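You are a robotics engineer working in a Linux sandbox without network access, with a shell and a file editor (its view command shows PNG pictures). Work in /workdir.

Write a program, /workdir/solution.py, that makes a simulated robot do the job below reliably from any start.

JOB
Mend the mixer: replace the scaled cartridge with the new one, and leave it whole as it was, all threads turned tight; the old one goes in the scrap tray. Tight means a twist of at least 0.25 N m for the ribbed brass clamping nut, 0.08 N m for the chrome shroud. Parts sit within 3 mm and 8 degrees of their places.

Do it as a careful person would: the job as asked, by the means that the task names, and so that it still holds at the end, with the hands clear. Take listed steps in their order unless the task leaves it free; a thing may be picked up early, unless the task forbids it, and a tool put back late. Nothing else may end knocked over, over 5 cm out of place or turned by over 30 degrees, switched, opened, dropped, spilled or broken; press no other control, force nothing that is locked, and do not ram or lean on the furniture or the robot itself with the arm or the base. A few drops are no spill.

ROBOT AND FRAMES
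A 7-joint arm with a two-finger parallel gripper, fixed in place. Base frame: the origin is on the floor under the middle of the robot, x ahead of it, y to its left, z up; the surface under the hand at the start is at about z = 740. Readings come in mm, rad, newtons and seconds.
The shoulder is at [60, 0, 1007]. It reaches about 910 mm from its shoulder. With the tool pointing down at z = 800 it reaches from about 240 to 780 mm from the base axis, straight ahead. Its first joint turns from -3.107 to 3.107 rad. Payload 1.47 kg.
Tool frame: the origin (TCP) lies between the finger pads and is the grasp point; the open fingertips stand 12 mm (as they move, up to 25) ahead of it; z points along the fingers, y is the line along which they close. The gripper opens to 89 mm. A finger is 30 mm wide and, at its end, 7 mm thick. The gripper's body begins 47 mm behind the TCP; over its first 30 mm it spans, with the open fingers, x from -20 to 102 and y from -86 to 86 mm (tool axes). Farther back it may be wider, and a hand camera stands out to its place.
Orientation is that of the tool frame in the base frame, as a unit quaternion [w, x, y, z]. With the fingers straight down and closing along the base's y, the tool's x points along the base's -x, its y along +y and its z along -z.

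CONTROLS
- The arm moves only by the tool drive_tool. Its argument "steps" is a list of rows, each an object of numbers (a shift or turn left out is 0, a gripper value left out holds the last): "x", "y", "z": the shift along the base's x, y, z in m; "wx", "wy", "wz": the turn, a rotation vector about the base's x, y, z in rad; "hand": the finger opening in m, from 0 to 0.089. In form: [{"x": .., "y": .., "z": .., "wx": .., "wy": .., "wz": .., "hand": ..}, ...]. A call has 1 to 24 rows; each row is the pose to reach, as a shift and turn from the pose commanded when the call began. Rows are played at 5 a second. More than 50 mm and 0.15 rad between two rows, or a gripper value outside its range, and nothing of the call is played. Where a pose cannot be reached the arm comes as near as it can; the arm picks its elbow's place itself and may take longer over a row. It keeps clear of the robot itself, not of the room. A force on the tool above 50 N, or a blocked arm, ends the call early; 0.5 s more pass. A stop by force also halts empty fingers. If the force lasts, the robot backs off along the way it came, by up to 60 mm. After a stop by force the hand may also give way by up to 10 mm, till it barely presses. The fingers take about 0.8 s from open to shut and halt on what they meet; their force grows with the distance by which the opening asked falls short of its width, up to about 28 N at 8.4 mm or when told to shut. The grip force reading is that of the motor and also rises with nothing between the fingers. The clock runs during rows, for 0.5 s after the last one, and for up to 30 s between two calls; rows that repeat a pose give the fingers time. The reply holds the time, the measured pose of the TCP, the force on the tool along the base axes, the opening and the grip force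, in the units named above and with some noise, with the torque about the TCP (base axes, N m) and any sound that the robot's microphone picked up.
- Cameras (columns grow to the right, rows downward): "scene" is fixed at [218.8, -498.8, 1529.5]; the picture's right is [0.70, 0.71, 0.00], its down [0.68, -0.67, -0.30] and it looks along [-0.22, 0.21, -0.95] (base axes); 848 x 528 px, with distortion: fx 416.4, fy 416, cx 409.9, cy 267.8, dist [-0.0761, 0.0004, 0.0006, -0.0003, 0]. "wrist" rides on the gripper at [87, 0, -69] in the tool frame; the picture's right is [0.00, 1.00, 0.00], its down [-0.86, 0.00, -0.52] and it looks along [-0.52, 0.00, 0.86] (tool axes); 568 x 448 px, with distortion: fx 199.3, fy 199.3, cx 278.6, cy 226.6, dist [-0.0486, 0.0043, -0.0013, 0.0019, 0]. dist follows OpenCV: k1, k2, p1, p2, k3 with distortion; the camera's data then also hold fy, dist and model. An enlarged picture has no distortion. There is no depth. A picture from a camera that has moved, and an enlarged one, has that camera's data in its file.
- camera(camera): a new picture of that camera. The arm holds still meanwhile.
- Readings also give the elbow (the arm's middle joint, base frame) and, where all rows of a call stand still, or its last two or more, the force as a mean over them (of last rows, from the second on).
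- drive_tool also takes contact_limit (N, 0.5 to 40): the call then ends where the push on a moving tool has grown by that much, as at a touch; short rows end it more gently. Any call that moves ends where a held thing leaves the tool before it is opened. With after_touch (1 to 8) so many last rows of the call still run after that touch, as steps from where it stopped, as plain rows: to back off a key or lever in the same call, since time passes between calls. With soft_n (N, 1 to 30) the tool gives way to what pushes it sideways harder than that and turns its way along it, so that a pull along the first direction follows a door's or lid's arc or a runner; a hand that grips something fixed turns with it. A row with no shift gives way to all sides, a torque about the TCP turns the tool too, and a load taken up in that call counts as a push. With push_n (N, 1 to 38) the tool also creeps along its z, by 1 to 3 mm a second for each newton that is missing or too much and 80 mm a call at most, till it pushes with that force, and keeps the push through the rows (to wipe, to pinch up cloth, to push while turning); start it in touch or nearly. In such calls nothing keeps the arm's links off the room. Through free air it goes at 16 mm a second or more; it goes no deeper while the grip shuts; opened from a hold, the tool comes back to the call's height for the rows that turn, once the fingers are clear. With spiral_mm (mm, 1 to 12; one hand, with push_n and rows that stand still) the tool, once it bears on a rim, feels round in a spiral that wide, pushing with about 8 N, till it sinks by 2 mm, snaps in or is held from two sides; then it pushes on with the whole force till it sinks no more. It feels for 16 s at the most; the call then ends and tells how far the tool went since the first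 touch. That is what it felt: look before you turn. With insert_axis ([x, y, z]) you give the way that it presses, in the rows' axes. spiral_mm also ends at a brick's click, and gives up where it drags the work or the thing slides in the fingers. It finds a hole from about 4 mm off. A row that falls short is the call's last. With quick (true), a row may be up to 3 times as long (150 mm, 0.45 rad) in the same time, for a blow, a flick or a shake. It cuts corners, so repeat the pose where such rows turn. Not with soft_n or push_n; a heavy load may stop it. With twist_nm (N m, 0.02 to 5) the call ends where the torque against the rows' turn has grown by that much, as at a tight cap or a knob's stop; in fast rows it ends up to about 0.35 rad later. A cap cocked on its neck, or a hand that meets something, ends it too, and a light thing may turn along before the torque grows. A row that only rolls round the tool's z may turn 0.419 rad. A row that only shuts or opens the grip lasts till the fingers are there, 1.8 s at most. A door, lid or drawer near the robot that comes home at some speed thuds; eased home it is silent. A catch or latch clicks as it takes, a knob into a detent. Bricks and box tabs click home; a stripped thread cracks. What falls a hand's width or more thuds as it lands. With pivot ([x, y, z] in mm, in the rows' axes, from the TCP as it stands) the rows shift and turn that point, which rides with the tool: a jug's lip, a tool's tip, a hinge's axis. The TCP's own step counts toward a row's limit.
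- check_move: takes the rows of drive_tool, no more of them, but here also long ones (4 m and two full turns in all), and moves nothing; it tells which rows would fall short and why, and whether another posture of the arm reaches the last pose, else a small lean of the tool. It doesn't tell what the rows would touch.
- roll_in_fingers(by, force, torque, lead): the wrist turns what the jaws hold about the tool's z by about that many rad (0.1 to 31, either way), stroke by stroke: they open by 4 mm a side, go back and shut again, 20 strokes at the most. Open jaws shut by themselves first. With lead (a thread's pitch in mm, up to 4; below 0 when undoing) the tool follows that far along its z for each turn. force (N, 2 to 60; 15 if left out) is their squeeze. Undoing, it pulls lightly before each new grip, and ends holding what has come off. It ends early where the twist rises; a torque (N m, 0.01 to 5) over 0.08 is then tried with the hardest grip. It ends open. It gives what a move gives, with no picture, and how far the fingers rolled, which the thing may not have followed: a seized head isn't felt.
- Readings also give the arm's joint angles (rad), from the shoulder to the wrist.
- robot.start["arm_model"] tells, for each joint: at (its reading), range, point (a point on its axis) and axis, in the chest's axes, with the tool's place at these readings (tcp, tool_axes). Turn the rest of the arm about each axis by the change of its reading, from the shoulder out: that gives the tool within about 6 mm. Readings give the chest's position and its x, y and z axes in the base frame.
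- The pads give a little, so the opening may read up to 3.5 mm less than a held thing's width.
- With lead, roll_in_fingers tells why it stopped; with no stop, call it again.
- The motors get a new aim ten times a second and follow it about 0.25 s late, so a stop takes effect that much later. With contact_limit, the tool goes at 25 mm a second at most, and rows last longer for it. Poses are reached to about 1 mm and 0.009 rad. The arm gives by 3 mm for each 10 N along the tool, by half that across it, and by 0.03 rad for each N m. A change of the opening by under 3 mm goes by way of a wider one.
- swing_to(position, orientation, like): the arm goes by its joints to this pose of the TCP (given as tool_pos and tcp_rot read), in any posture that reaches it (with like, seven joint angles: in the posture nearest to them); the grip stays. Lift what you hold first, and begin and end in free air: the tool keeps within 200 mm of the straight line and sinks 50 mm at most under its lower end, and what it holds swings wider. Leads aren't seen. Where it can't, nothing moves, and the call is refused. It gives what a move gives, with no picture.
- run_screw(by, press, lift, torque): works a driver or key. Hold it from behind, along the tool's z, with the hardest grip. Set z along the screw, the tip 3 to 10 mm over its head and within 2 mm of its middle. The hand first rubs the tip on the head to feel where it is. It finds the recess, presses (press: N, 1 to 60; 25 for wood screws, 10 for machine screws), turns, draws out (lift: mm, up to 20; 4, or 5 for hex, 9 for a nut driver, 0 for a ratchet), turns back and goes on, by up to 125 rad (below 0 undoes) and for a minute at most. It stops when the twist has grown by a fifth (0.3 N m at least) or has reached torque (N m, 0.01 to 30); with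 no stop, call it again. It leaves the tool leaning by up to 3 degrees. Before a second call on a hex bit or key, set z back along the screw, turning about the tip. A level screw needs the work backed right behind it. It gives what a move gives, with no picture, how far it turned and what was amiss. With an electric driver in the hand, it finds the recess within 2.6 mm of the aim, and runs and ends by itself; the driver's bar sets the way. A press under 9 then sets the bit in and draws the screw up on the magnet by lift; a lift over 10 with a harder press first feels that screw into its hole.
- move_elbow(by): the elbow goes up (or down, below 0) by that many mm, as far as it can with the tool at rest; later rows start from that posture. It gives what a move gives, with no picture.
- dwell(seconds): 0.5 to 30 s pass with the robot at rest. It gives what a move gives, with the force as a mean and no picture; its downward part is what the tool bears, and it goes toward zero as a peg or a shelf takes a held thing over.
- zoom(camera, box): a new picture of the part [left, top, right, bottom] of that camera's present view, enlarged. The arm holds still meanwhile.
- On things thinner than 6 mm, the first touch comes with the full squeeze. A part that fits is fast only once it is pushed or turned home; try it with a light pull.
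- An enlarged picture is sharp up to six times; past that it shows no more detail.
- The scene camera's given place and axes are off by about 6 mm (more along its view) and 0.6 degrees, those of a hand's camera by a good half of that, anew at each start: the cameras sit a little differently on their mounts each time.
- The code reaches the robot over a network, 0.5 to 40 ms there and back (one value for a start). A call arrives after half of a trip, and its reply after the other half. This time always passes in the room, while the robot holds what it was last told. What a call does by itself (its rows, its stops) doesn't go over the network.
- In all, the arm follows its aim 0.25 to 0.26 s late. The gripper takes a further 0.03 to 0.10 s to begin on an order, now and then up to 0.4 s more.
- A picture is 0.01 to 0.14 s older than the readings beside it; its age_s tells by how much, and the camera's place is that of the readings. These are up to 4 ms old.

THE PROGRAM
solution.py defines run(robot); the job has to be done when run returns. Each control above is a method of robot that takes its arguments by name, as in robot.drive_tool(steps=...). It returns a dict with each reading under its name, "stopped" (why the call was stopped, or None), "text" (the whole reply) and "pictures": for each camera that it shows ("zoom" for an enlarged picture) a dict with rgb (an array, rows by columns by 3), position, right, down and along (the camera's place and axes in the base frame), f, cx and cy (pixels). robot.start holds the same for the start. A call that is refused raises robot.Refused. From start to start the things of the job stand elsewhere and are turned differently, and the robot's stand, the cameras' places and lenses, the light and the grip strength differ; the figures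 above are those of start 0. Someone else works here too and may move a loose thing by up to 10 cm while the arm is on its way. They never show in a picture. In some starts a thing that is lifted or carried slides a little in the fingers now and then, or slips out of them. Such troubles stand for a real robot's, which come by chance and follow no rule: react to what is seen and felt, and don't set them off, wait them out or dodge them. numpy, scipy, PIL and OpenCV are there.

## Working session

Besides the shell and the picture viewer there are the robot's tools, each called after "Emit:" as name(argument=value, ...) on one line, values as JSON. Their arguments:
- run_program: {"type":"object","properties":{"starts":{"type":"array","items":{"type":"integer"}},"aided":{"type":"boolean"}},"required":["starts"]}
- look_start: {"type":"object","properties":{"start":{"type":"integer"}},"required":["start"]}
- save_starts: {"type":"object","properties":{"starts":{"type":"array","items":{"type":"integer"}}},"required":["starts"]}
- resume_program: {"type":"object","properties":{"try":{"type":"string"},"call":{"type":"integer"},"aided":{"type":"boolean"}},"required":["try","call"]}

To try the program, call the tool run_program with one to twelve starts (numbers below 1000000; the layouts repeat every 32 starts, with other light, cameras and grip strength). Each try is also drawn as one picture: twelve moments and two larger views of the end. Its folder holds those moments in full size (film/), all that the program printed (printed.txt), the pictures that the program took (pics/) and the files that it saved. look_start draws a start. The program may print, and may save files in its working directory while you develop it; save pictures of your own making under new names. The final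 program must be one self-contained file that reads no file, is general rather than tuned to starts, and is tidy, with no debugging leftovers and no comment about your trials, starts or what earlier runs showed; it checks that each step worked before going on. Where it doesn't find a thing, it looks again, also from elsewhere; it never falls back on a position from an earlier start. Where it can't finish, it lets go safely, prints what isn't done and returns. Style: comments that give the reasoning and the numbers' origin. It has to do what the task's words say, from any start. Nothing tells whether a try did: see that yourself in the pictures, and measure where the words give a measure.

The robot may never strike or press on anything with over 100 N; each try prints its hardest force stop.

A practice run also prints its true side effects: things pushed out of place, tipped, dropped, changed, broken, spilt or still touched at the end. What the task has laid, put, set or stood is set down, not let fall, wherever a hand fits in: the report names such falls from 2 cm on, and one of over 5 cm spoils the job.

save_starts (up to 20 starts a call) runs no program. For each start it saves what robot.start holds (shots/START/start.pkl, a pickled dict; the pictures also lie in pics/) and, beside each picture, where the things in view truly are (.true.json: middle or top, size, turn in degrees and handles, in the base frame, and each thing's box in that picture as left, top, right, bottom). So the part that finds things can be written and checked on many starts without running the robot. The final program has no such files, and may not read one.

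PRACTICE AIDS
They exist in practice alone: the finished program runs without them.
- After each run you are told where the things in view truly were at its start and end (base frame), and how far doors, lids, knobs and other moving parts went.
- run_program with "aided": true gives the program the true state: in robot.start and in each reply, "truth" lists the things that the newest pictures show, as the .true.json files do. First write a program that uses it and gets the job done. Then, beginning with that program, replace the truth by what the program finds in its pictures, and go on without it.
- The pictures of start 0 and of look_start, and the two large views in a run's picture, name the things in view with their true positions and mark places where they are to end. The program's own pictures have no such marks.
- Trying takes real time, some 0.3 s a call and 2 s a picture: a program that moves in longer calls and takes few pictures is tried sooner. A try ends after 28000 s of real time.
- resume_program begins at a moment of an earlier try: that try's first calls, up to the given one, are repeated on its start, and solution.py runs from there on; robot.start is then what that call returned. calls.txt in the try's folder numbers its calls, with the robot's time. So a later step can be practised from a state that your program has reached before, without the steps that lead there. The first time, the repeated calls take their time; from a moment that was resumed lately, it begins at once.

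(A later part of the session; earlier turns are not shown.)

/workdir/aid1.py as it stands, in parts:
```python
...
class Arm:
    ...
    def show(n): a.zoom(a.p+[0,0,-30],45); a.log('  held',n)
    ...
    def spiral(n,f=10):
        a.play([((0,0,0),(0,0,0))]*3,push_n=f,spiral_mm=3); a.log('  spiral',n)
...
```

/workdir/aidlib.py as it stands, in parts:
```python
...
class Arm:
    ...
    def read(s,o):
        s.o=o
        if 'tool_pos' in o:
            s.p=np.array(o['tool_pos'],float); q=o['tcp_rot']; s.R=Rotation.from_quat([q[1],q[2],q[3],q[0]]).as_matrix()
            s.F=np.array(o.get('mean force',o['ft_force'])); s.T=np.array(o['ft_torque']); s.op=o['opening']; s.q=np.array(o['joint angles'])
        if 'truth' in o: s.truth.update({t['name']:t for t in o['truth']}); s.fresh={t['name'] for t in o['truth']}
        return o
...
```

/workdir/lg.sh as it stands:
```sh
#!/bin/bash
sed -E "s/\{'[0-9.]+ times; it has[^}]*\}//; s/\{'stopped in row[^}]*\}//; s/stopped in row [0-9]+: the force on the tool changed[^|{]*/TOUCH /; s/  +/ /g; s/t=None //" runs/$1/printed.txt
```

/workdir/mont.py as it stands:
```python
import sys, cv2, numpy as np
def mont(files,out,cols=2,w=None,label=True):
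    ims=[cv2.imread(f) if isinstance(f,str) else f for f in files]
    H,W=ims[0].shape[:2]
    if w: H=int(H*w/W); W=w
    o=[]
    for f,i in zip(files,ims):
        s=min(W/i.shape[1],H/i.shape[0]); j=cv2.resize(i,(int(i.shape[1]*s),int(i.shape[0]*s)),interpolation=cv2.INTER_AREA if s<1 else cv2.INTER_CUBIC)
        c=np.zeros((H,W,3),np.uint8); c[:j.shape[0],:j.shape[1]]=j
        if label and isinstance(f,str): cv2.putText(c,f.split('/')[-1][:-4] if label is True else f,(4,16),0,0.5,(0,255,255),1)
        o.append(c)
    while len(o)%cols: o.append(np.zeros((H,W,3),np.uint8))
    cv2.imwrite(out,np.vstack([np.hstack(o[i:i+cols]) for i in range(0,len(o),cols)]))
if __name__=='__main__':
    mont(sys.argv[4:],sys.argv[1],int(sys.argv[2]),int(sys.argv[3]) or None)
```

Emit:
run_program(starts=[3], aided=true)

```text
start 3: the program ran to its end; ended at 183 s after 147 calls; force stops 0; side effects: mx dome is still touched; picture: runs/012_start3/film.png
truly, at the start (base frame, mm): new cartridge middle [415.0, 219.0, 776.0], turned 45.0 degrees; chrome mixer lever middle [565.0, 429.0, 891.0], turned -90.0 degrees; chrome shroud middle [565.0, 400.0, 847.0], turned -90.0 degrees; scrap top [622.0, 220.0, 744.0], turned -77.0 degrees
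truly, at the end (base frame, mm): new cartridge middle [415.0, 219.0, 776.0], turned 45.0 degrees; red stop ring middle [565.0, 400.0, 866.0], turned -90.0 degrees; chrome mixer lever middle [455.0, 359.0, 756.0], turned -90.0 degrees; chrome shroud middle [565.0, 400.0, 850.0], turned -52.0 degrees; scaled cartridge middle [564.0, 400.0, 856.0], turned -87.0 degrees; scrap top [622.0, 220.0, 744.0], turned -77.0 degrees; scrap tray middle [622.0, 220.0, 757.0], turned -77.0 degrees; leaflet middle [897.0, 610.0, 873.0], turned -94.0 degrees
400.4 940.1] psi=-161.5 F=[ 0.2  0.3 -0.2] Tz=0.0 op=53.2 j7=-2.3  {'3.16 times; it has an f, cx and cy of its own': ''} | [565.0, 400.0, 925.0] y110.0 t1 [898.0, 953.0]
on t=77.0 p=[565.2 399.2 904.8] psi=38.2 F=[-0.1  0.   0.6] Tz=0.02 op=53.2 j7=0.4 stopped in row 3: the force on the tool changed by as much as was asked; the commanded pose now lies on the ro {'stopped in row 3': "the force on the tool changed by as much as was asked; the commanded pose now lies on the row's line, as far along as the tool got"} | [565.0, 399.0, 890.0] y-51.0 t1 [863.0, 918.0]
[-53 z850/904.5 F2.0 T-0.02][-53 z850/904.1 F1.7 T-0.06] stopped in row 5: the torque grew by the amount asked; the commanded pose is now the measured one
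tight [-53 z850/904.1 F0.1 T0.20][-53 z850/904.1 F-0.2 T0.27]
chrome shroud break [-53 z850/905.0 F-0.2 T-0.25][-53 z850/905.0 F0.9 T-0.24][-53 z850/905.0 F-0.8 T-0.27][-53 z850/905.0 F-0.2 T-0.28][-53 z850/905.0 F1.2 T-0.26][-53 z850/905.0 F0.8 T-0.23][-53 z850/905.0 F0.3 T-0.22][-53 z850/905.0 F0.4 T-0.26][-53 z850/905.0 F1.0 T-0.19][-53 z850/905.0 F-0.2 T-0.20]
[-53 z850/905.0 F-1.6 T-0.15][-53 z850/905.4 F-2.8 T0.06][-53 z850/906.4 F-1.2 T0.08][-53 z850/906.7 F-2.5 T-0.05][-53 z850/907.3 F-2.5 T-0.06] pull[-53 z850/907.3 F-5.2 T-0.06]
[-53 z850/908.2 F-2.0 T-0.12][-53 z850/908.5 F-2.9 T0.25][-53 z850/909.4 F-1.1 T0.02][-53 z850/909.6 F-0.1 T-0.08][-53 z850/909.6 F-0.3 T-0.07] pull[-53 z850/909.6 F-3.0 T-0.14]
[-53 z850/910.4 F-1.9 T-0.15][-53 z850/911.2 F-3.0 T0.15][-53 z850/912.0 F-0.7 T0.09][-53 z850/912.3 F-1.9 T-0.07][-53 z850/912.5 F-1.0 T-0.10] pull[-53 z850/912.5 F-3.8 T-0.13]
[-53 z850/912.9 F-1.9 T-0.17][-53 z850/916.3 F3.5 T0.02][-53 z850/916.2 F1.2 T-0.01][-53 z850/916.5 F0.1 T0.00][-53 z850/916.8 F-0.1 T0.01] pull[-53 z850/918.0 F0.2 T0.00]
more [-53 z850/920.2 F0.1 T-0.02]
  held t=None p=[434.5 470.1 796.1] psi=51.4 F=[1.1 0.7 0.7] Tz=-0.02 op=0.0 j7=0.5  {'3.14 times; it has an f, cx and cy of its own': ''} | [565.0, 400.0, 850.0] y-53.0 t0 [822.0, 877.0]
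  down t=169.6 p=[434.6 470.5 775.1] psi=51.4 F=[ 0.2  0.4 -0.9] Tz=0.0 op=0.0 j7=0.5   | [565.0, 400.0, 850.0] y-53.0 t0 [822.0, 877.0]
  parked t=None p=[436.2 470.9 850.3] psi=51.4 F=[0.2 0.7 0.2] Tz=0.0 op=88.6 j7=0.5  {'3.41 times; it has an f, cx and cy of its own': ''} | [565.0, 400.0, 850.0] y-53.0 t0 [822.0, 877.0]
red stop ring t=182.6 p=[565.4 400.7 890.5] psi=38.4 F=[ 2.8  3.1 13.5] Tz=0.03 op=51.2 j7=0.4   | [565.0, 400.0, 866.0] y-90.0 t0 [863.0, 870.0]
FAIL grip
```

```bash
cd /workdir; ./lg.sh 012_start3 | grep -v "held\|parked\|down" | cut -c1-700
```

```text
{}
chrome mixer lever t=13.1 p=[564.6 399.8 900.9] psi=-90.2 F=[0.3 0. 0. ] Tz=-0.04 op=43.2 j7=2.5 | [565.0, 429.0, 891.0] y-90.0 t3 [873.0, 909.0]
chrome shroud t=29.9 p=[564.7 399.9 861. ] psi=-110.7 F=[0.1 0. 0.1] Tz=-0.02 op=53.5 j7=2.9 | [565.0, 400.0, 847.0] y-90.0 t0 [820.0, 875.0]
chrome shroud break [-90 z847/861.0 F1.5 T-0.12][-89 z847/861.0 F-0.1 T-0.11][-89 z847/861.0 F2.4 T-0.13][-88 z847/861.0 F2.0 T-0.15][-87 z847/861.0 F1.8 T-0.14][-87 z847/861.0 F2.0 T-0.14][-85 z847/861.0 F1.9 T-0.15][-83 z847/861.0 F1.3 T-0.14][-82 z847/861.1 F2.1 T-0.14][-80 z847/861.1 F2.1 T-0.11]
[-80 z847/861.1 F0.9 T-0.11][-11 z848/861.6 F-3.1 T-0.01][58 z848/861.9 F-2.8 T0.02][127 z848/862.1 F-1.2 T0.04][-165 z849/862.3 F-0.5 T0.01] pull[-165 z849/862.4 F-4.3 T0.03]
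[-165 z849/863.1 F0.7 T0.02][-97 z849/863.4 F-2.3 T0.05][-28 z849/863.7 F-2.6 T0.06][41 z849/864.0 F-2.7 T0.04][110 z850/865.0 F-0.2 T-0.01] pull[110 z852/866.6 F-0.6 T-0.04]
more [110 z854/868.5 F-0.6 T-0.01]
on t=77.0 p=[565.2 399.2 904.8] psi=38.2 F=[-0.1 0. 0.6] Tz=0.02 op=53.2 j7=0.4 TOUCH | [565.0, 399.0, 890.0] y-51.0 t1 [863.0, 918.0]
[-53 z850/904.5 F2.0 T-0.02][-53 z850/904.1 F1.7 T-0.06] stopped in row 5: the torque grew by the amount asked; the commanded pose is now the measured one
tight [-53 z850/904.1 F0.1 T0.20][-53 z850/904.1 F-0.2 T0.27]
chrome shroud break [-53 z850/905.0 F-0.2 T-0.25][-53 z850/905.0 F0.9 T-0.24][-53 z850/905.0 F-0.8 T-0.27][-53 z850/905.0 F-0.2 T-0.28][-53 z850/905.0 F1.2 T-0.26][-53 z850/905.0 F0.8 T-0.23][-53 z850/905.0 F0.3 T-0.22][-53 z850/905.0 F0.4 T-0.26][-53 z850/905.0 F1.0 T-0.19][-53 z850/905.0 F-0.2 T-0.20]
[-53 z850/905.0 F-1.6 T-0.15][-53 z850/905.4 F-2.8 T0.06][-53 z850/906.4 F-1.2 T0.08][-53 z850/906.7 F-2.5 T-0.05][-53 z850/907.3 F-2.5 T-0.06] pull[-53 z850/907.3 F-5.2 T-0.06]
[-53 z850/908.2 F-2.0 T-0.12][-53 z850/908.5 F-2.9 T0.25][-53 z850/909.4 F-1.1 T0.02][-53 z850/909.6 F-0.1 T-0.08][-53 z850/909.6 F-0.3 T-0.07] pull[-53 z850/909.6 F-3.0 T-0.14]
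[-53 z850/910.4 F-1.9 T-0.15][-53 z850/911.2 F-3.0 T0.15][-53 z850/912.0 F-0.7 T0.09][-53 z850/912.3 F-1.9 T-0.07][-53 z850/912.5 F-1.0 T-0.10] pull[-53 z850/912.5 F-3.8 T-0.13]
[-53 z850/912.9 F-1.9 T-0.17][-53 z850/916.3 F3.5 T0.02][-53 z850/916.2 F1.2 T-0.01][-53 z850/916.5 F0.1 T0.00][-53 z850/916.8 F-0.1 T0.01] pull[-53 z850/918.0 F0.2 T0.00]
more [-53 z850/920.2 F0.1 T-0.02]
red stop ring t=182.6 p=[565.4 400.7 890.5] psi=38.4 F=[ 2.8 3.1 13.5] Tz=0.03 op=51.2 j7=0.4 | [565.0, 400.0, 866.0] y-90.0 t0 [863.0, 870.0]
FAIL grip
```

```bash
cd /workdir
cat > dv.py <<'E'
import json, glob, cv2, numpy as np, math
np.set_printoptions(precision=2,suppress=True,linewidth=170)
def load(f):
    p=json.load(open(f[:-4]+'.json')); p={k:(np.array(v,float) if isinstance(v,list) else v) for k,v in p.items()}
    p['rgb']=cv2.imread(f)[...,::-1].copy(); p['file']=f; return p
def pics(run,kind='*'): return [load(f) for f in sorted(glob.glob(f'runs/{run}/pics/*_{kind}.png'))]
E
ls runs/010_start2/pics/*.png | head -12; cat runs/010_start2/pics/0*_zoom.json | head -c 400; python3 - <<'E'
from dv import *
from mont import mont
ims=[]
for run,M,L in (('010_start2',(350,-515),0),('010_start3',(565,400),math.pi/2)):
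  for p in pics(run,'zoom')[:3]:
    R=np.array([[math.cos(L),-math.sin(L)],[math.sin(L),math.cos(L)]])
    g=np.stack(np.meshgrid(np.arange(-100,100,1/3),np.arange(60,-60,-1/3)),-1)@R.T+M
    P=np.concatenate([g,np.full(g.shape[:2]+(1,),745.)],-1)
    d=P-p['position']; z=d@p['along']; u=p['cx']+p['f']*(d@p['right'])/z; v=p['cy']+p['f']*(d@p['down'])/z
    im=cv2.remap(p['rgb'],u.astype('f4'),v.astype('f4'),cv2.INTER_CUBIC)[...,::-1].copy()
    for k in range(-100,101,20):
        for j in range(-60,61,20): cv2.drawMarker(im,((k+100)*3,(60-j)*3),(0,255,255),0,5)
    ims.append(im)
mont(ims,'v/a.png',3)
E
```

```text
runs/010_start2/pics/000_scene.png
runs/010_start2/pics/000_wrist.png
runs/010_start2/pics/003_wrist.png
runs/010_start2/pics/005_wrist.png
runs/010_start2/pics/006_zoom.png
runs/010_start2/pics/009_wrist.png
runs/010_start2/pics/010_zoom.png
runs/010_start2/pics/012_wrist.png
runs/010_start2/pics/013_zoom.png
runs/010_start2/pics/017_zoom.png
runs/010_start2/pics/028_zoom.png
runs/010_start2/pics/032_zoom.png
{"position": [263.0, -514.3, 1030.0], "right": [0.0008, 1.0, 0.0016], "down": [0.856, -0.0015, 0.517], "along": [0.517, 0.001, -0.856], "f": 582.5, "cx": 285.6, "cy": 359.3, "age_s": 0.029}{"position": [349.4, -599.8, 1028.9], "right": [-1.0, -0.0031, -0.0005], "down": [-0.003, 0.8571, 0.515], "along": [-0.0012, 0.515, -0.8571], "f": 578.3, "cx": 288.5, "cy": 356.9, "age_s": 0.03}{"position": [436
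```

View /workdir/v/a.png

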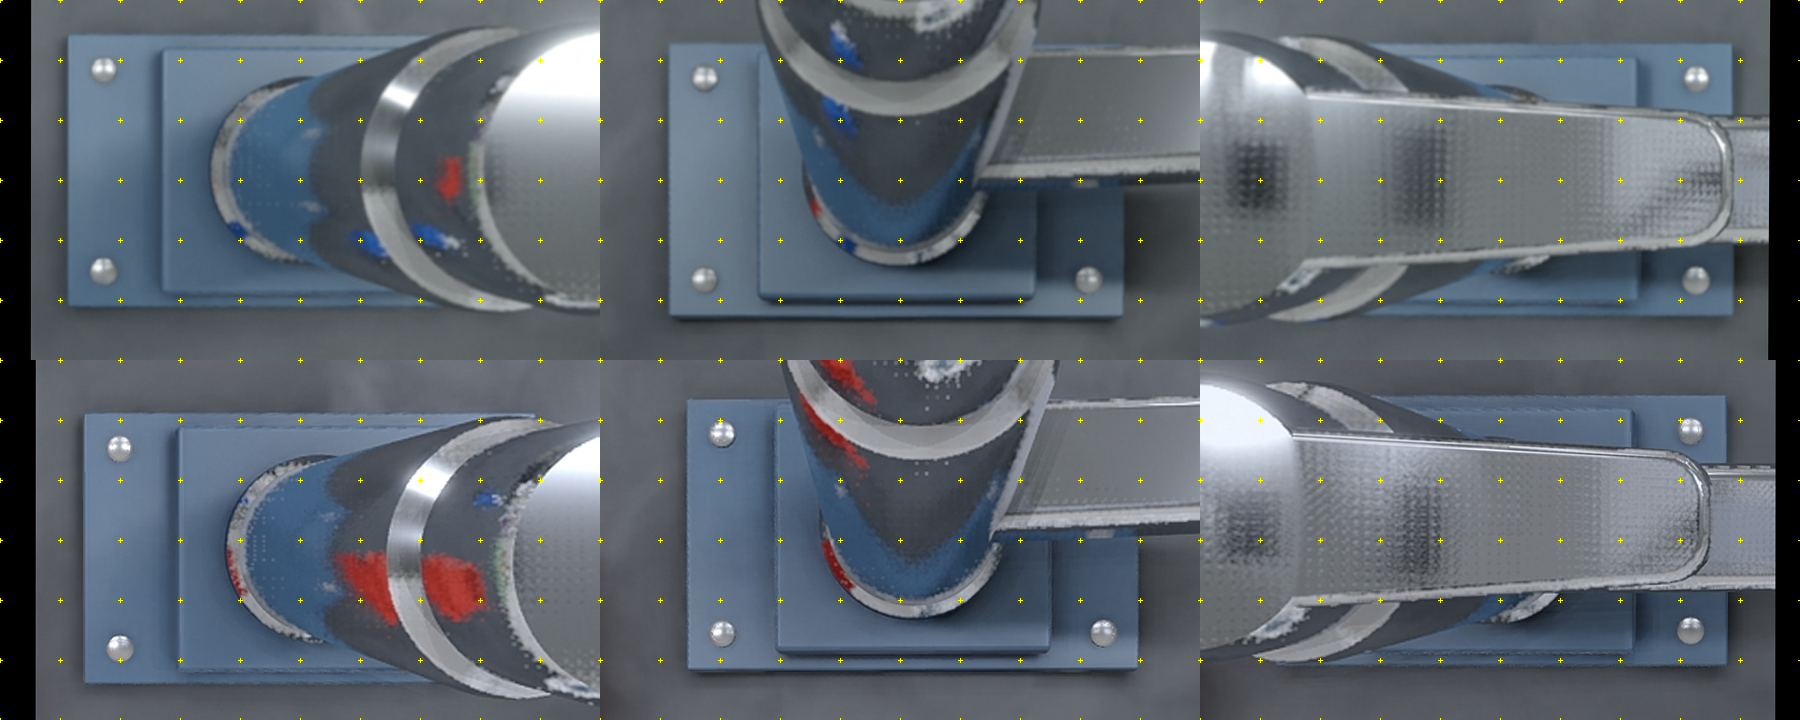

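```bash
cd /workdir; mkdir -p src; cat > src/a_base.py <<'E'
import math

import cv2
import numpy as np
from scipy import ndimage, optimize
from scipy.spatial.transform import Rotation

# Lengths are in mm, angles in rad, places in the base frame.
SHOULDER = np.array([60.0, 0.0])
TABLE = 740.0
UP = np.array([0.0, 0.0, 1.0])


def wrap(angle, period=2 * math.pi):
    return (angle + period / 2) % period - period / 2


def unit(angle):
    return np.array([math.cos(angle), math.sin(angle)])


def bearing(vector):
    return math.atan2(vector[1], vector[0])


def at(xy, z):
    return np.array([xy[0], xy[1], z], float)


def length(vector):
    return float(np.linalg.norm(vector))


def turned(rotvec):
    return Rotation.from_rotvec(rotvec).as_matrix()


E
cat > src/b_view.py <<'E'
# ---------------------------------------------------------------- pictures

class View:
    """A picture with its camera. `mount` corrects the camera's given place
    (three shifts) and axes (a rotation vector), both in the camera's own axes."""

    def __init__(self, picture, mount=np.zeros(6)):
        self.picture = picture
        self.height, self.width = picture["rgb"].shape[:2]
        self.focal = np.array([picture["f"], picture.get("fy", picture["f"])])
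        self.centre = np.array([picture["cx"], picture["cy"]])
        self.dist = np.array(picture.get("dist", np.zeros(5)), float)
        # In logarithms a step in colour has the same size in light and in shade.
        self.log = np.log(picture["rgb"].astype(np.float32) + 12)
        self._slopes = {}
        self.remount(mount)

    def remount(self, mount):
        axes = np.array([self.picture[k] for k in ("right", "down", "along")], float).T
        self.eye = np.array(self.picture["position"], float) + axes @ mount[:3]
        self.axes = axes @ turned(mount[3:])

    def project(self, points):
        """Pixels of points; far outside the picture for what the lens cannot show."""
        local = (points - self.eye) @ self.axes
        depth = np.maximum(local[..., 2], 1e-3)
        x, y = local[..., 0] / depth, local[..., 1] / depth
        r2 = x * x + y * y
        k1, k2, p1, p2 = self.dist[:4]
        gain = 1 + k1 * r2 + k2 * r2 * r2
        pixels = np.stack([x * gain + 2 * p1 * x * y + p2 * (r2 + 2 * x * x),
                           y * gain + p1 * (r2 + 2 * y * y) + 2 * p2 * x * y], -1)
        # The distortion polynomial folds back beyond about 62 degrees off the axis.
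        return np.where((r2 < 3.5)[..., None], pixels * self.focal + self.centre, -1e4)

    def inside(self, pixels, margin=2):
        return ((pixels >= margin) & (pixels <= [self.width - 1 - margin, self.height - 1 - margin])).all(-1)

    def sample(self, image, pixels):
        """Interpolated values of an image of this view (rows x columns x channels)."""
        u = np.clip(pixels[..., 0], 0, self.width - 1.001)
        v = np.clip(pixels[..., 1], 0, self.height - 1.001)
        i, j = v.astype(int), u.astype(int)
        a, b = (v - i).astype(np.float32)[..., None], (u - j).astype(np.float32)[..., None]
        return ((image[i, j] * (1 - b) + image[i, j + 1] * b) * (1 - a)
                + (image[i + 1, j] * (1 - b) + image[i + 1, j + 1] * b) * a)

    def slopes(self, blur):
        """Colour gradients along columns and rows, scaled so that an edge reads as its step."""
        if blur not in self._slopes:
            soft = cv2.GaussianBlur(self.log, (0, 0), blur)
            gain = math.sqrt(2 * math.pi * (blur ** 2 + 1))
            self._slopes[blur] = gain * np.concatenate([np.gradient(soft, axis=1), np.gradient(soft, axis=0)], -1)
        return self._slopes[blur]

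    def free(self, pixels):
        """Which pixels show the room: on the hand camera the gripper fills the lower part."""
        seen = self.inside(pixels)
        if self.picture.get("on_hand"):
            x, y = np.moveaxis((pixels - self.centre) / self.focal, -1, 0)
            seen &= (y < 0.12) | ((y < 0.7) & (np.abs(x) < self.picture["gap"]))
        return seen


class Map:
    """A view laid flat on a level plane, with its colours taken relative to the grey table top."""

    def __init__(self, view, middle, half, cell, z, grey=None):
        ticks = np.arange(-half, half + cell / 2, cell)
        self.cell = cell
        self.xy = np.stack(np.meshgrid(ticks, ticks), -1) + middle
        pixels = view.project(np.dstack([self.xy, np.full(self.xy.shape[:2], z)]))
        self.seen = view.free(pixels)
        log = view.sample(view.log, pixels)
        if grey is None:
            # The table covers most of every map, so the median is its colour.
            grey = np.median(log[self.seen], axis=0) if self.seen.any() else np.zeros(3)
        self.grey = grey
        self.colour = (log - grey) * self.seen[..., None]
        red, green, blue = np.moveaxis(self.colour, -1, 0)
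        self.light = (red + green + blue) / 3
        self.blueness = blue - red
        self.steel = (blue - red > 0.16) & (blue - red < 0.75) & (blue - green > 0.04) & (green - red > 0.04)
        self.blue = (blue - red > 0.8) & (blue - green > 0.3)
        self.red = (red - green > 0.4) & (green - blue < 0.25)
        self.brass = (green - blue > 0.3) & (red - green > 0.0)
        self.white = (self.light > 0.45) & (np.ptp(self.colour, axis=-1) < 0.25)
        self.bare = self.seen & (np.abs(self.light) < 0.45) & (np.ptp(self.colour, axis=-1) < 0.13)

    def blobs(self, mask, least):
        """The places of each patch of a mask that covers `least` mm^2 or more, largest first."""
        labels, count = ndimage.label(mask)
        sizes = np.bincount(labels.ravel(), minlength=count + 1)[1:] * self.cell ** 2
        return [self.xy[labels == k + 1] for k in np.argsort(-sizes) if sizes[k] >= least]


# The mixer's steel-blue plate is 150 x 90, centred on the axis, with a rivet of 8.5 near each corner.
PLATE = np.array([75.0, 45.0])
RIVETS = np.array([[63.0, 33.0], [63.0, -33.0], [-63.0, 33.0], [-63.0, -33.0]])
RIVET_Z = 745.0


def plate_candidates(flat):
    """(score, middle, direction of the long side) of steel-blue rectangles with bare table round them."""
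    n = int(115 / flat.cell)
    grid = np.stack(np.meshgrid(*[np.arange(-n, n + 1) * flat.cell] * 2), -1)
    steel = flat.steel.astype(np.float32)
    # The mixer hides a part of the plate and of the table, so what is neither counts for little.
    other = flat.steel + 0.4 * (flat.seen & ~flat.bare & ~flat.steel).astype(np.float32)
    angles = np.arange(0, math.pi, math.pi / 36)
    scores = []
    for angle in angles:
        beyond = np.maximum(np.abs(grid @ unit(angle)) - PLATE[0], np.abs(grid @ unit(angle + math.pi / 2)) - PLATE[1])
        inner, rim = (beyond < 0).astype(np.float32), ((beyond > 0) & (beyond < 22)).astype(np.float32)
        scores.append(cv2.filter2D(steel, -1, inner / inner.sum()) - cv2.filter2D(other, -1, 1.5 * rim / rim.sum()))
    best, which = np.max(scores, axis=0), np.argmax(scores, axis=0)
    reach = np.linalg.norm(flat.xy - SHOULDER, axis=-1)
    peaks = (best == ndimage.maximum_filter(best, n)) & (best > 0.12) & (reach > 300) & (reach < 800)
    return sorted(((float(best[i, j]), flat.xy[i, j], angles[which[i, j]]) for i, j in np.argwhere(peaks)),
                  key=lambda found: -found[0])


def rivet_places(pose):
    """The rivets of a plate at pose (x, y, direction)."""
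    xy = pose[:2] + RIVETS @ np.array([unit(pose[2]), unit(pose[2] + math.pi / 2)])
    return np.column_stack([xy, np.full(4, RIVET_Z)])


def find_rivet(view, guess, within):
    """The pixel of the grey disc on steel blue near a guessed place, or None."""
    flat = Map(view, guess[:2], within + 9, 0.25, RIVET_Z, grey=np.zeros(3))
    radius = np.hypot(*np.meshgrid(*[np.arange(-32, 33) * flat.cell] * 2))
    disc, rim = np.clip(4.5 - radius, 0, 0.5), np.clip(1.9 - np.abs(radius - 6.1), 0, 0.5)
    disc, rim = (disc / disc.sum()).astype(np.float32), (rim / rim.sum()).astype(np.float32)
    blueness = flat.blueness.astype(np.float32)
    around = cv2.filter2D(blueness, -1, rim)
    spread = np.sqrt(np.maximum(cv2.filter2D(blueness ** 2, -1, rim) - around ** 2, 0))
    contrast = around - cv2.filter2D(blueness, -1, disc)
    # An uneven surround means the plate's edge or the chrome body, not a rivet.
    score = contrast - 2 * spread
    whole = cv2.filter2D(flat.seen.astype(np.float32), -1, rim) > 0.99
    score[~whole | (np.linalg.norm(flat.xy - guess[:2], axis=-1) > within)] = -1
    i, j = np.unravel_index(np.argmax(score), score.shape)
    if score[i, j] < 0.1:
        return None
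    near = np.s_[i - 4:i + 5, j - 4:j + 5]
    weight = np.maximum(contrast[near] - 0.9 * contrast[near].max(), 0)
    return view.project(at(np.tensordot(weight, flat.xy[near], 2) / weight.sum(), RIVET_Z))


def fit_plate(sightings, pose):
    """The plate's pose and the hand camera's mount error from (view, rivet number, pixel).
    Seen from several sides, an error of the mount turns with the hand while the plate stays."""
    def misses(p):
        rivets = rivet_places(p[:3])
        for view, _, _ in sightings:
            view.remount(p[3:])
        return np.array([(view.project(rivets[k]) - pixel) * length(rivets[k] - view.eye) / view.focal
                         for view, k, pixel in sightings])

    def residuals(p):
        # Rivets are measured to about 0.1 mm; the mount is off by about 3 mm and 0.006 rad.
        return np.concatenate([misses(p).ravel() / 0.1, p[3:6] / 3, p[6:] / 0.006])

    fit = optimize.least_squares(residuals, np.concatenate([pose, np.zeros(6)]), loss="soft_l1", f_scale=2,
                                 x_scale=[1, 1, 0.01, 1, 1, 1, 0.005, 0.005, 0.005])
    return fit.x[:3], fit.x[3:], np.linalg.norm(misses(fit.x), axis=1)


E
cat > t1.py <<'E'
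from dv import *
import pickle,time
exec(open('src/a_base.py').read()+open('src/b_view.py').read())
for s in range(32):
    d=pickle.load(open(f'shots/{s}/start.pkl','rb'))
    T={t['name']:t for t in json.load(open(f'shots/{s}/pics/000_scene.true.json'))['things']}
    M=np.array(T['chrome shroud']['centre'][:2]); L=math.radians(T['chrome shroud']['yaw']+180)
    o=''
    for c in('scene','wrist'):
        p=d['pictures'][c]
        if c=='wrist': p.update(on_hand=True,gap=0.36)
        v=View(p); g=Map(v,np.array(d['tool_pos'][:2])*1.25,220,6,744).grey
        f=Map(v,SHOULDER+[200,0],900,5,744,g)
        o+=' '+c+' '+' '.join('(%.2f %.0f %.0f)'%(sc,length(m-M),math.degrees(wrap(a-L,math.pi))) for sc,m,a in plate_candidates(f)[:3])
    print(s,o)
for run,M,L in (('010_start2',(350,-515),0),('010_start3',(565,400),math.pi/2),('010_start12',(400,-515),0)):
    pose=np.array([*M,L]); S=[]
    for p in pics(run,'zoom')[:3]:
        v=View(p)
        for k,r in enumerate(rivet_places(pose)):
            px=find_rivet(v,r,10)
            if px is not None: S.append((v,k,px))
    print(len(S),*fit_plate(S,pose))
E
python3 t1.py
```

```text
0  scene (0.55 11 0) wrist (0.71 5 0)
1  scene (0.58 11 0) wrist (0.61 0 0)
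2  scene (0.78 30 0) wrist (0.70 5 0)
3  scene (0.61 0 0) wrist (0.63 0 0)
4  scene (0.48 10 0) wrist (0.58 18 0)
5  scene (0.69 25 0) wrist (0.73 5 0)
6  scene (0.67 25 0) (0.12 140 0) (0.12 135 0) wrist (0.53 11 0)
7  scene (0.59 30 0) (0.12 135 0) (0.12 136 0) wrist (0.73 5 0) (0.14 149 -90) (0.14 154 -90)
8  scene (0.67 11 0) wrist (0.68 6 5)
9  scene (0.64 30 0) (0.12 206 0) (0.12 202 0) wrist (0.66 0 0)
10  scene (0.66 5 0) wrist (0.71 7 0)
11  scene (0.69 10 0) wrist (0.71 5 0)
12  scene (0.78 21 0) wrist (0.74 5 0)
13  scene (0.55 10 0) (0.34 86 0) wrist (0.75 5 0)
14  scene (0.47 7 0) wrist (0.62 0 0)
15  scene (0.65 12 0) wrist (0.62 4 5)
16  scene (0.46 11 0) (0.46 10 0) wrist (0.69 5 0)
17  scene (0.42 22 0) wrist (0.60 18 0)
18  scene (0.22 51 0) (0.22 50 0) (0.22 46 0) wrist (0.72 0 0)
19  scene (0.55 14 0) wrist (0.66 0 0)
20  scene (0.58 16 0) wrist (0.68 5 0)
21  scene (0.72 11 0) wrist (0.71 7 0)
22  scene (0.60 11 0) wrist (0.69 5 0)
23  scene (0.69 12 0) wrist (0.69 10 5) (0.14 173 45)
24  scene (0.67 21 0) (0.14 215 0) (0.14 210 0) wrist (0.73 5 0)
25  scene (0.75 16 0) wrist (0.74 5 0)
26  scene (0.70 30 0) wrist (0.77 7 0)
27  scene (0.62 21 0) wrist (0.67 10 0)
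28  scene (0.56 29 0) wrist (0.76 7 0)
29  scene (0.65 18 0) wrist (0.70 0 0)
30  scene (0.63 21 0) wrist (0.65 7 0)
31  scene (0.56 30 0) wrist (0.60 5 0)
6 [ 349.87 -513.25   -0.  ] [-1.44  0.56  5.82  0.    0.    0.  ] [0.07 0.05 0.15 0.22 0.08 0.07]
7 [564.68 401.51   1.58] [ 4.42 -2.27  2.32  0.   -0.   -0.01] [0.2  0.17 0.33 0.04 0.25 0.29 0.08]
7 [ 400.71 -513.89    0.  ] [ 1.81  4.16  7.15 -0.    0.    0.  ] [0.21 0.12 0.54 0.17 0.1  0.1  0.21]
```

```bash
cd /workdir && ls && cat src/a_base.py && cat src/b_view.py
```

```text
aid1.py
aidlib.py
devlib.py
dv.py
exp.py
lay.py
lg.sh
mont.py
pics
runs
shots
show.sh
solution.py
src
start0
survey.py
t1.py
v
import math

import cv2
import numpy as np
from scipy import ndimage, optimize
from scipy.spatial.transform import Rotation

# Lengths are in mm, angles in rad, places in the base frame.
SHOULDER = np.array([60.0, 0.0])
TABLE = 740.0
UP = np.array([0.0, 0.0, 1.0])


def wrap(angle, period=2 * math.pi):
    return (angle + period / 2) % period - period / 2


def unit(angle):
    return np.array([math.cos(angle), math.sin(angle)])


def bearing(vector):
    return math.atan2(vector[1], vector[0])


def at(xy, z):
    return np.array([xy[0], xy[1], z], float)


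def length(vector):
    return float(np.linalg.norm(vector))


def turned(rotvec):
    return Rotation.from_rotvec(rotvec).as_matrix()


# ---------------------------------------------------------------- pictures

class View:
    """A picture with its camera. `mount` corrects the camera's given place
    (three shifts) and axes (a rotation vector), both in the camera's own axes."""

    def __init__(self, picture, mount=np.zeros(6)):
        self.picture = picture
        self.height, self.width = picture["rgb"].shape[:2]
        self.focal = np.array([picture["f"], picture.get("fy", picture["f"])])
        self.centre = np.array([picture["cx"], picture["cy"]])
        self.dist = np.array(picture.get("dist", np.zeros(5)), float)
        # In logarithms a step in colour has the same size in light and in shade.
        self.log = np.log(picture["rgb"].astype(np.float32) + 12)
        self._slopes = {}
        self.remount(mount)

    def remount(self, mount):
        axes = np.array([self.picture[k] for k in ("right", "down", "along")], float).T
        self.eye = np.array(self.picture["position"], float) + axes @ mount[:3]
        self.axes = axes @ turned(mount[3:])

    def project(self, points):
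        """Pixels of points; far outside the picture for what the lens cannot show."""
        local = (points - self.eye) @ self.axes
        depth = np.maximum(local[..., 2], 1e-3)
        x, y = local[..., 0] / depth, local[..., 1] / depth
        r2 = x * x + y * y
        k1, k2, p1, p2 = self.dist[:4]
        gain = 1 + k1 * r2 + k2 * r2 * r2
        pixels = np.stack([x * gain + 2 * p1 * x * y + p2 * (r2 + 2 * x * x),
                           y * gain + p1 * (r2 + 2 * y * y) + 2 * p2 * x * y], -1)
        # The distortion polynomial folds back beyond about 62 degrees off the axis.
        return np.where((r2 < 3.5)[..., None], pixels * self.focal + self.centre, -1e4)

    def inside(self, pixels, margin=2):
        return ((pixels >= margin) & (pixels <= [self.width - 1 - margin, self.height - 1 - margin])).all(-1)

    def sample(self, image, pixels):
        """Interpolated values of an image of this view (rows x columns x channels)."""
        u = np.clip(pixels[..., 0], 0, self.width - 1.001)
        v = np.clip(pixels[..., 1], 0, self.height - 1.001)
        i, j = v.astype(int), u.astype(int)
        a, b = (v - i).astype(np.float32)[..., None], (u - j).astype(np.float32)[..., None]
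        return ((image[i, j] * (1 - b) + image[i, j + 1] * b) * (1 - a)
                + (image[i + 1, j] * (1 - b) + image[i + 1, j + 1] * b) * a)

    def slopes(self, blur):
        """Colour gradients along columns and rows, scaled so that an edge reads as its step."""
        if blur not in self._slopes:
            soft = cv2.GaussianBlur(self.log, (0, 0), blur)
            gain = math.sqrt(2 * math.pi * (blur ** 2 + 1))
            self._slopes[blur] = gain * np.concatenate([np.gradient(soft, axis=1), np.gradient(soft, axis=0)], -1)
        return self._slopes[blur]

    def free(self, pixels):
        """Which pixels show the room: on the hand camera the gripper fills the lower part."""
        seen = self.inside(pixels)
        if self.picture.get("on_hand"):
            x, y = np.moveaxis((pixels - self.centre) / self.focal, -1, 0)
            seen &= (y < 0.12) | ((y < 0.7) & (np.abs(x) < self.picture["gap"]))
        return seen


class Map:
    """A view laid flat on a level plane, with its colours taken relative to the grey table top."""

    def __init__(self, view, middle, half, cell, z, grey=None):
        ticks = np.arange(-half, half + cell / 2, cell)
        self.cell = cell
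        self.xy = np.stack(np.meshgrid(ticks, ticks), -1) + middle
        pixels = view.project(np.dstack([self.xy, np.full(self.xy.shape[:2], z)]))
        self.seen = view.free(pixels)
        log = view.sample(view.log, pixels)
        if grey is None:
            # The table covers most of every map, so the median is its colour.
            grey = np.median(log[self.seen], axis=0) if self.seen.any() else np.zeros(3)
        self.grey = grey
        self.colour = (log - grey) * self.seen[..., None]
        red, green, blue = np.moveaxis(self.colour, -1, 0)
        self.light = (red + green + blue) / 3
        self.blueness = blue - red
        self.steel = (blue - red > 0.16) & (blue - red < 0.75) & (blue - green > 0.04) & (green - red > 0.04)
        self.blue = (blue - red > 0.8) & (blue - green > 0.3)
        self.red = (red - green > 0.4) & (green - blue < 0.25)
        self.brass = (green - blue > 0.3) & (red - green > 0.0)
        self.white = (self.light > 0.45) & (np.ptp(self.colour, axis=-1) < 0.25)
        self.bare = self.seen & (np.abs(self.light) < 0.45) & (np.ptp(self.colour, axis=-1) < 0.13)

    def blobs(self, mask, least):
        """The places of each patch of a mask that covers `least` mm^2 or more, largest first."""
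        labels, count = ndimage.label(mask)
        sizes = np.bincount(labels.ravel(), minlength=count + 1)[1:] * self.cell ** 2
        return [self.xy[labels == k + 1] for k in np.argsort(-sizes) if sizes[k] >= least]


# The mixer's steel-blue plate is 150 x 90, centred on the axis, with a rivet of 8.5 near each corner.
PLATE = np.array([75.0, 45.0])
RIVETS = np.array([[63.0, 33.0], [63.0, -33.0], [-63.0, 33.0], [-63.0, -33.0]])
RIVET_Z = 745.0


def plate_candidates(flat):
    """(score, middle, direction of the long side) of steel-blue rectangles with bare table round them."""
    n = int(115 / flat.cell)
    grid = np.stack(np.meshgrid(*[np.arange(-n, n + 1) * flat.cell] * 2), -1)
    steel = flat.steel.astype(np.float32)
    # The mixer hides a part of the plate and of the table, so what is neither counts for little.
    other = flat.steel + 0.4 * (flat.seen & ~flat.bare & ~flat.steel).astype(np.float32)
    angles = np.arange(0, math.pi, math.pi / 36)
    scores = []
    for angle in angles:
        beyond = np.maximum(np.abs(grid @ unit(angle)) - PLATE[0], np.abs(grid @ unit(angle + math.pi / 2)) - PLATE[1])
        inner, rim = (beyond < 0).astype(np.float32), ((beyond > 0) & (beyond < 22)).astype(np.float32)
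        scores.append(cv2.filter2D(steel, -1, inner / inner.sum()) - cv2.filter2D(other, -1, 1.5 * rim / rim.sum()))
    best, which = np.max(scores, axis=0), np.argmax(scores, axis=0)
    reach = np.linalg.norm(flat.xy - SHOULDER, axis=-1)
    peaks = (best == ndimage.maximum_filter(best, n)) & (best > 0.12) & (reach > 300) & (reach < 800)
    return sorted(((float(best[i, j]), flat.xy[i, j], angles[which[i, j]]) for i, j in np.argwhere(peaks)),
                  key=lambda found: -found[0])


def rivet_places(pose):
    """The rivets of a plate at pose (x, y, direction)."""
    xy = pose[:2] + RIVETS @ np.array([unit(pose[2]), unit(pose[2] + math.pi / 2)])
    return np.column_stack([xy, np.full(4, RIVET_Z)])


def find_rivet(view, guess, within):
    """The pixel of the grey disc on steel blue near a guessed place, or None."""
    flat = Map(view, guess[:2], within + 9, 0.25, RIVET_Z, grey=np.zeros(3))
    radius = np.hypot(*np.meshgrid(*[np.arange(-32, 33) * flat.cell] * 2))
    disc, rim = np.clip(4.5 - radius, 0, 0.5), np.clip(1.9 - np.abs(radius - 6.1), 0, 0.5)
    disc, rim = (disc / disc.sum()).astype(np.float32), (rim / rim.sum()).astype(np.float32)
    blueness = flat.blueness.astype(np.float32)
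    around = cv2.filter2D(blueness, -1, rim)
    spread = np.sqrt(np.maximum(cv2.filter2D(blueness ** 2, -1, rim) - around ** 2, 0))
    contrast = around - cv2.filter2D(blueness, -1, disc)
    # An uneven surround means the plate's edge or the chrome body, not a rivet.
    score = contrast - 2 * spread
    whole = cv2.filter2D(flat.seen.astype(np.float32), -1, rim) > 0.99
    score[~whole | (np.linalg.norm(flat.xy - guess[:2], axis=-1) > within)] = -1
    i, j = np.unravel_index(np.argmax(score), score.shape)
    if score[i, j] < 0.1:
        return None
    near = np.s_[i - 4:i + 5, j - 4:j + 5]
    weight = np.maximum(contrast[near] - 0.9 * contrast[near].max(), 0)
    return view.project(at(np.tensordot(weight, flat.xy[near], 2) / weight.sum(), RIVET_Z))


def fit_plate(sightings, pose):
    """The plate's pose and the hand camera's mount error from (view, rivet number, pixel).
    Seen from several sides, an error of the mount turns with the hand while the plate stays."""
    def misses(p):
        rivets = rivet_places(p[:3])
        for view, _, _ in sightings:
            view.remount(p[3:])
        return np.array([(view.project(rivets[k]) - pixel) * length(rivets[k] - view.eye) / view.focal
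                         for view, k, pixel in sightings])

    def residuals(p):
        # Rivets are measured to about 0.1 mm; the mount is off by about 3 mm and 0.006 rad.
        return np.concatenate([misses(p).ravel() / 0.1, p[3:6] / 3, p[6:] / 0.006])

    fit = optimize.least_squares(residuals, np.concatenate([pose, np.zeros(6)]), loss="soft_l1", f_scale=2,
                                 x_scale=[1, 1, 0.01, 1, 1, 1, 0.005, 0.005, 0.005])
    return fit.x[:3], fit.x[3:], np.linalg.norm(misses(fit.x), axis=1)
```

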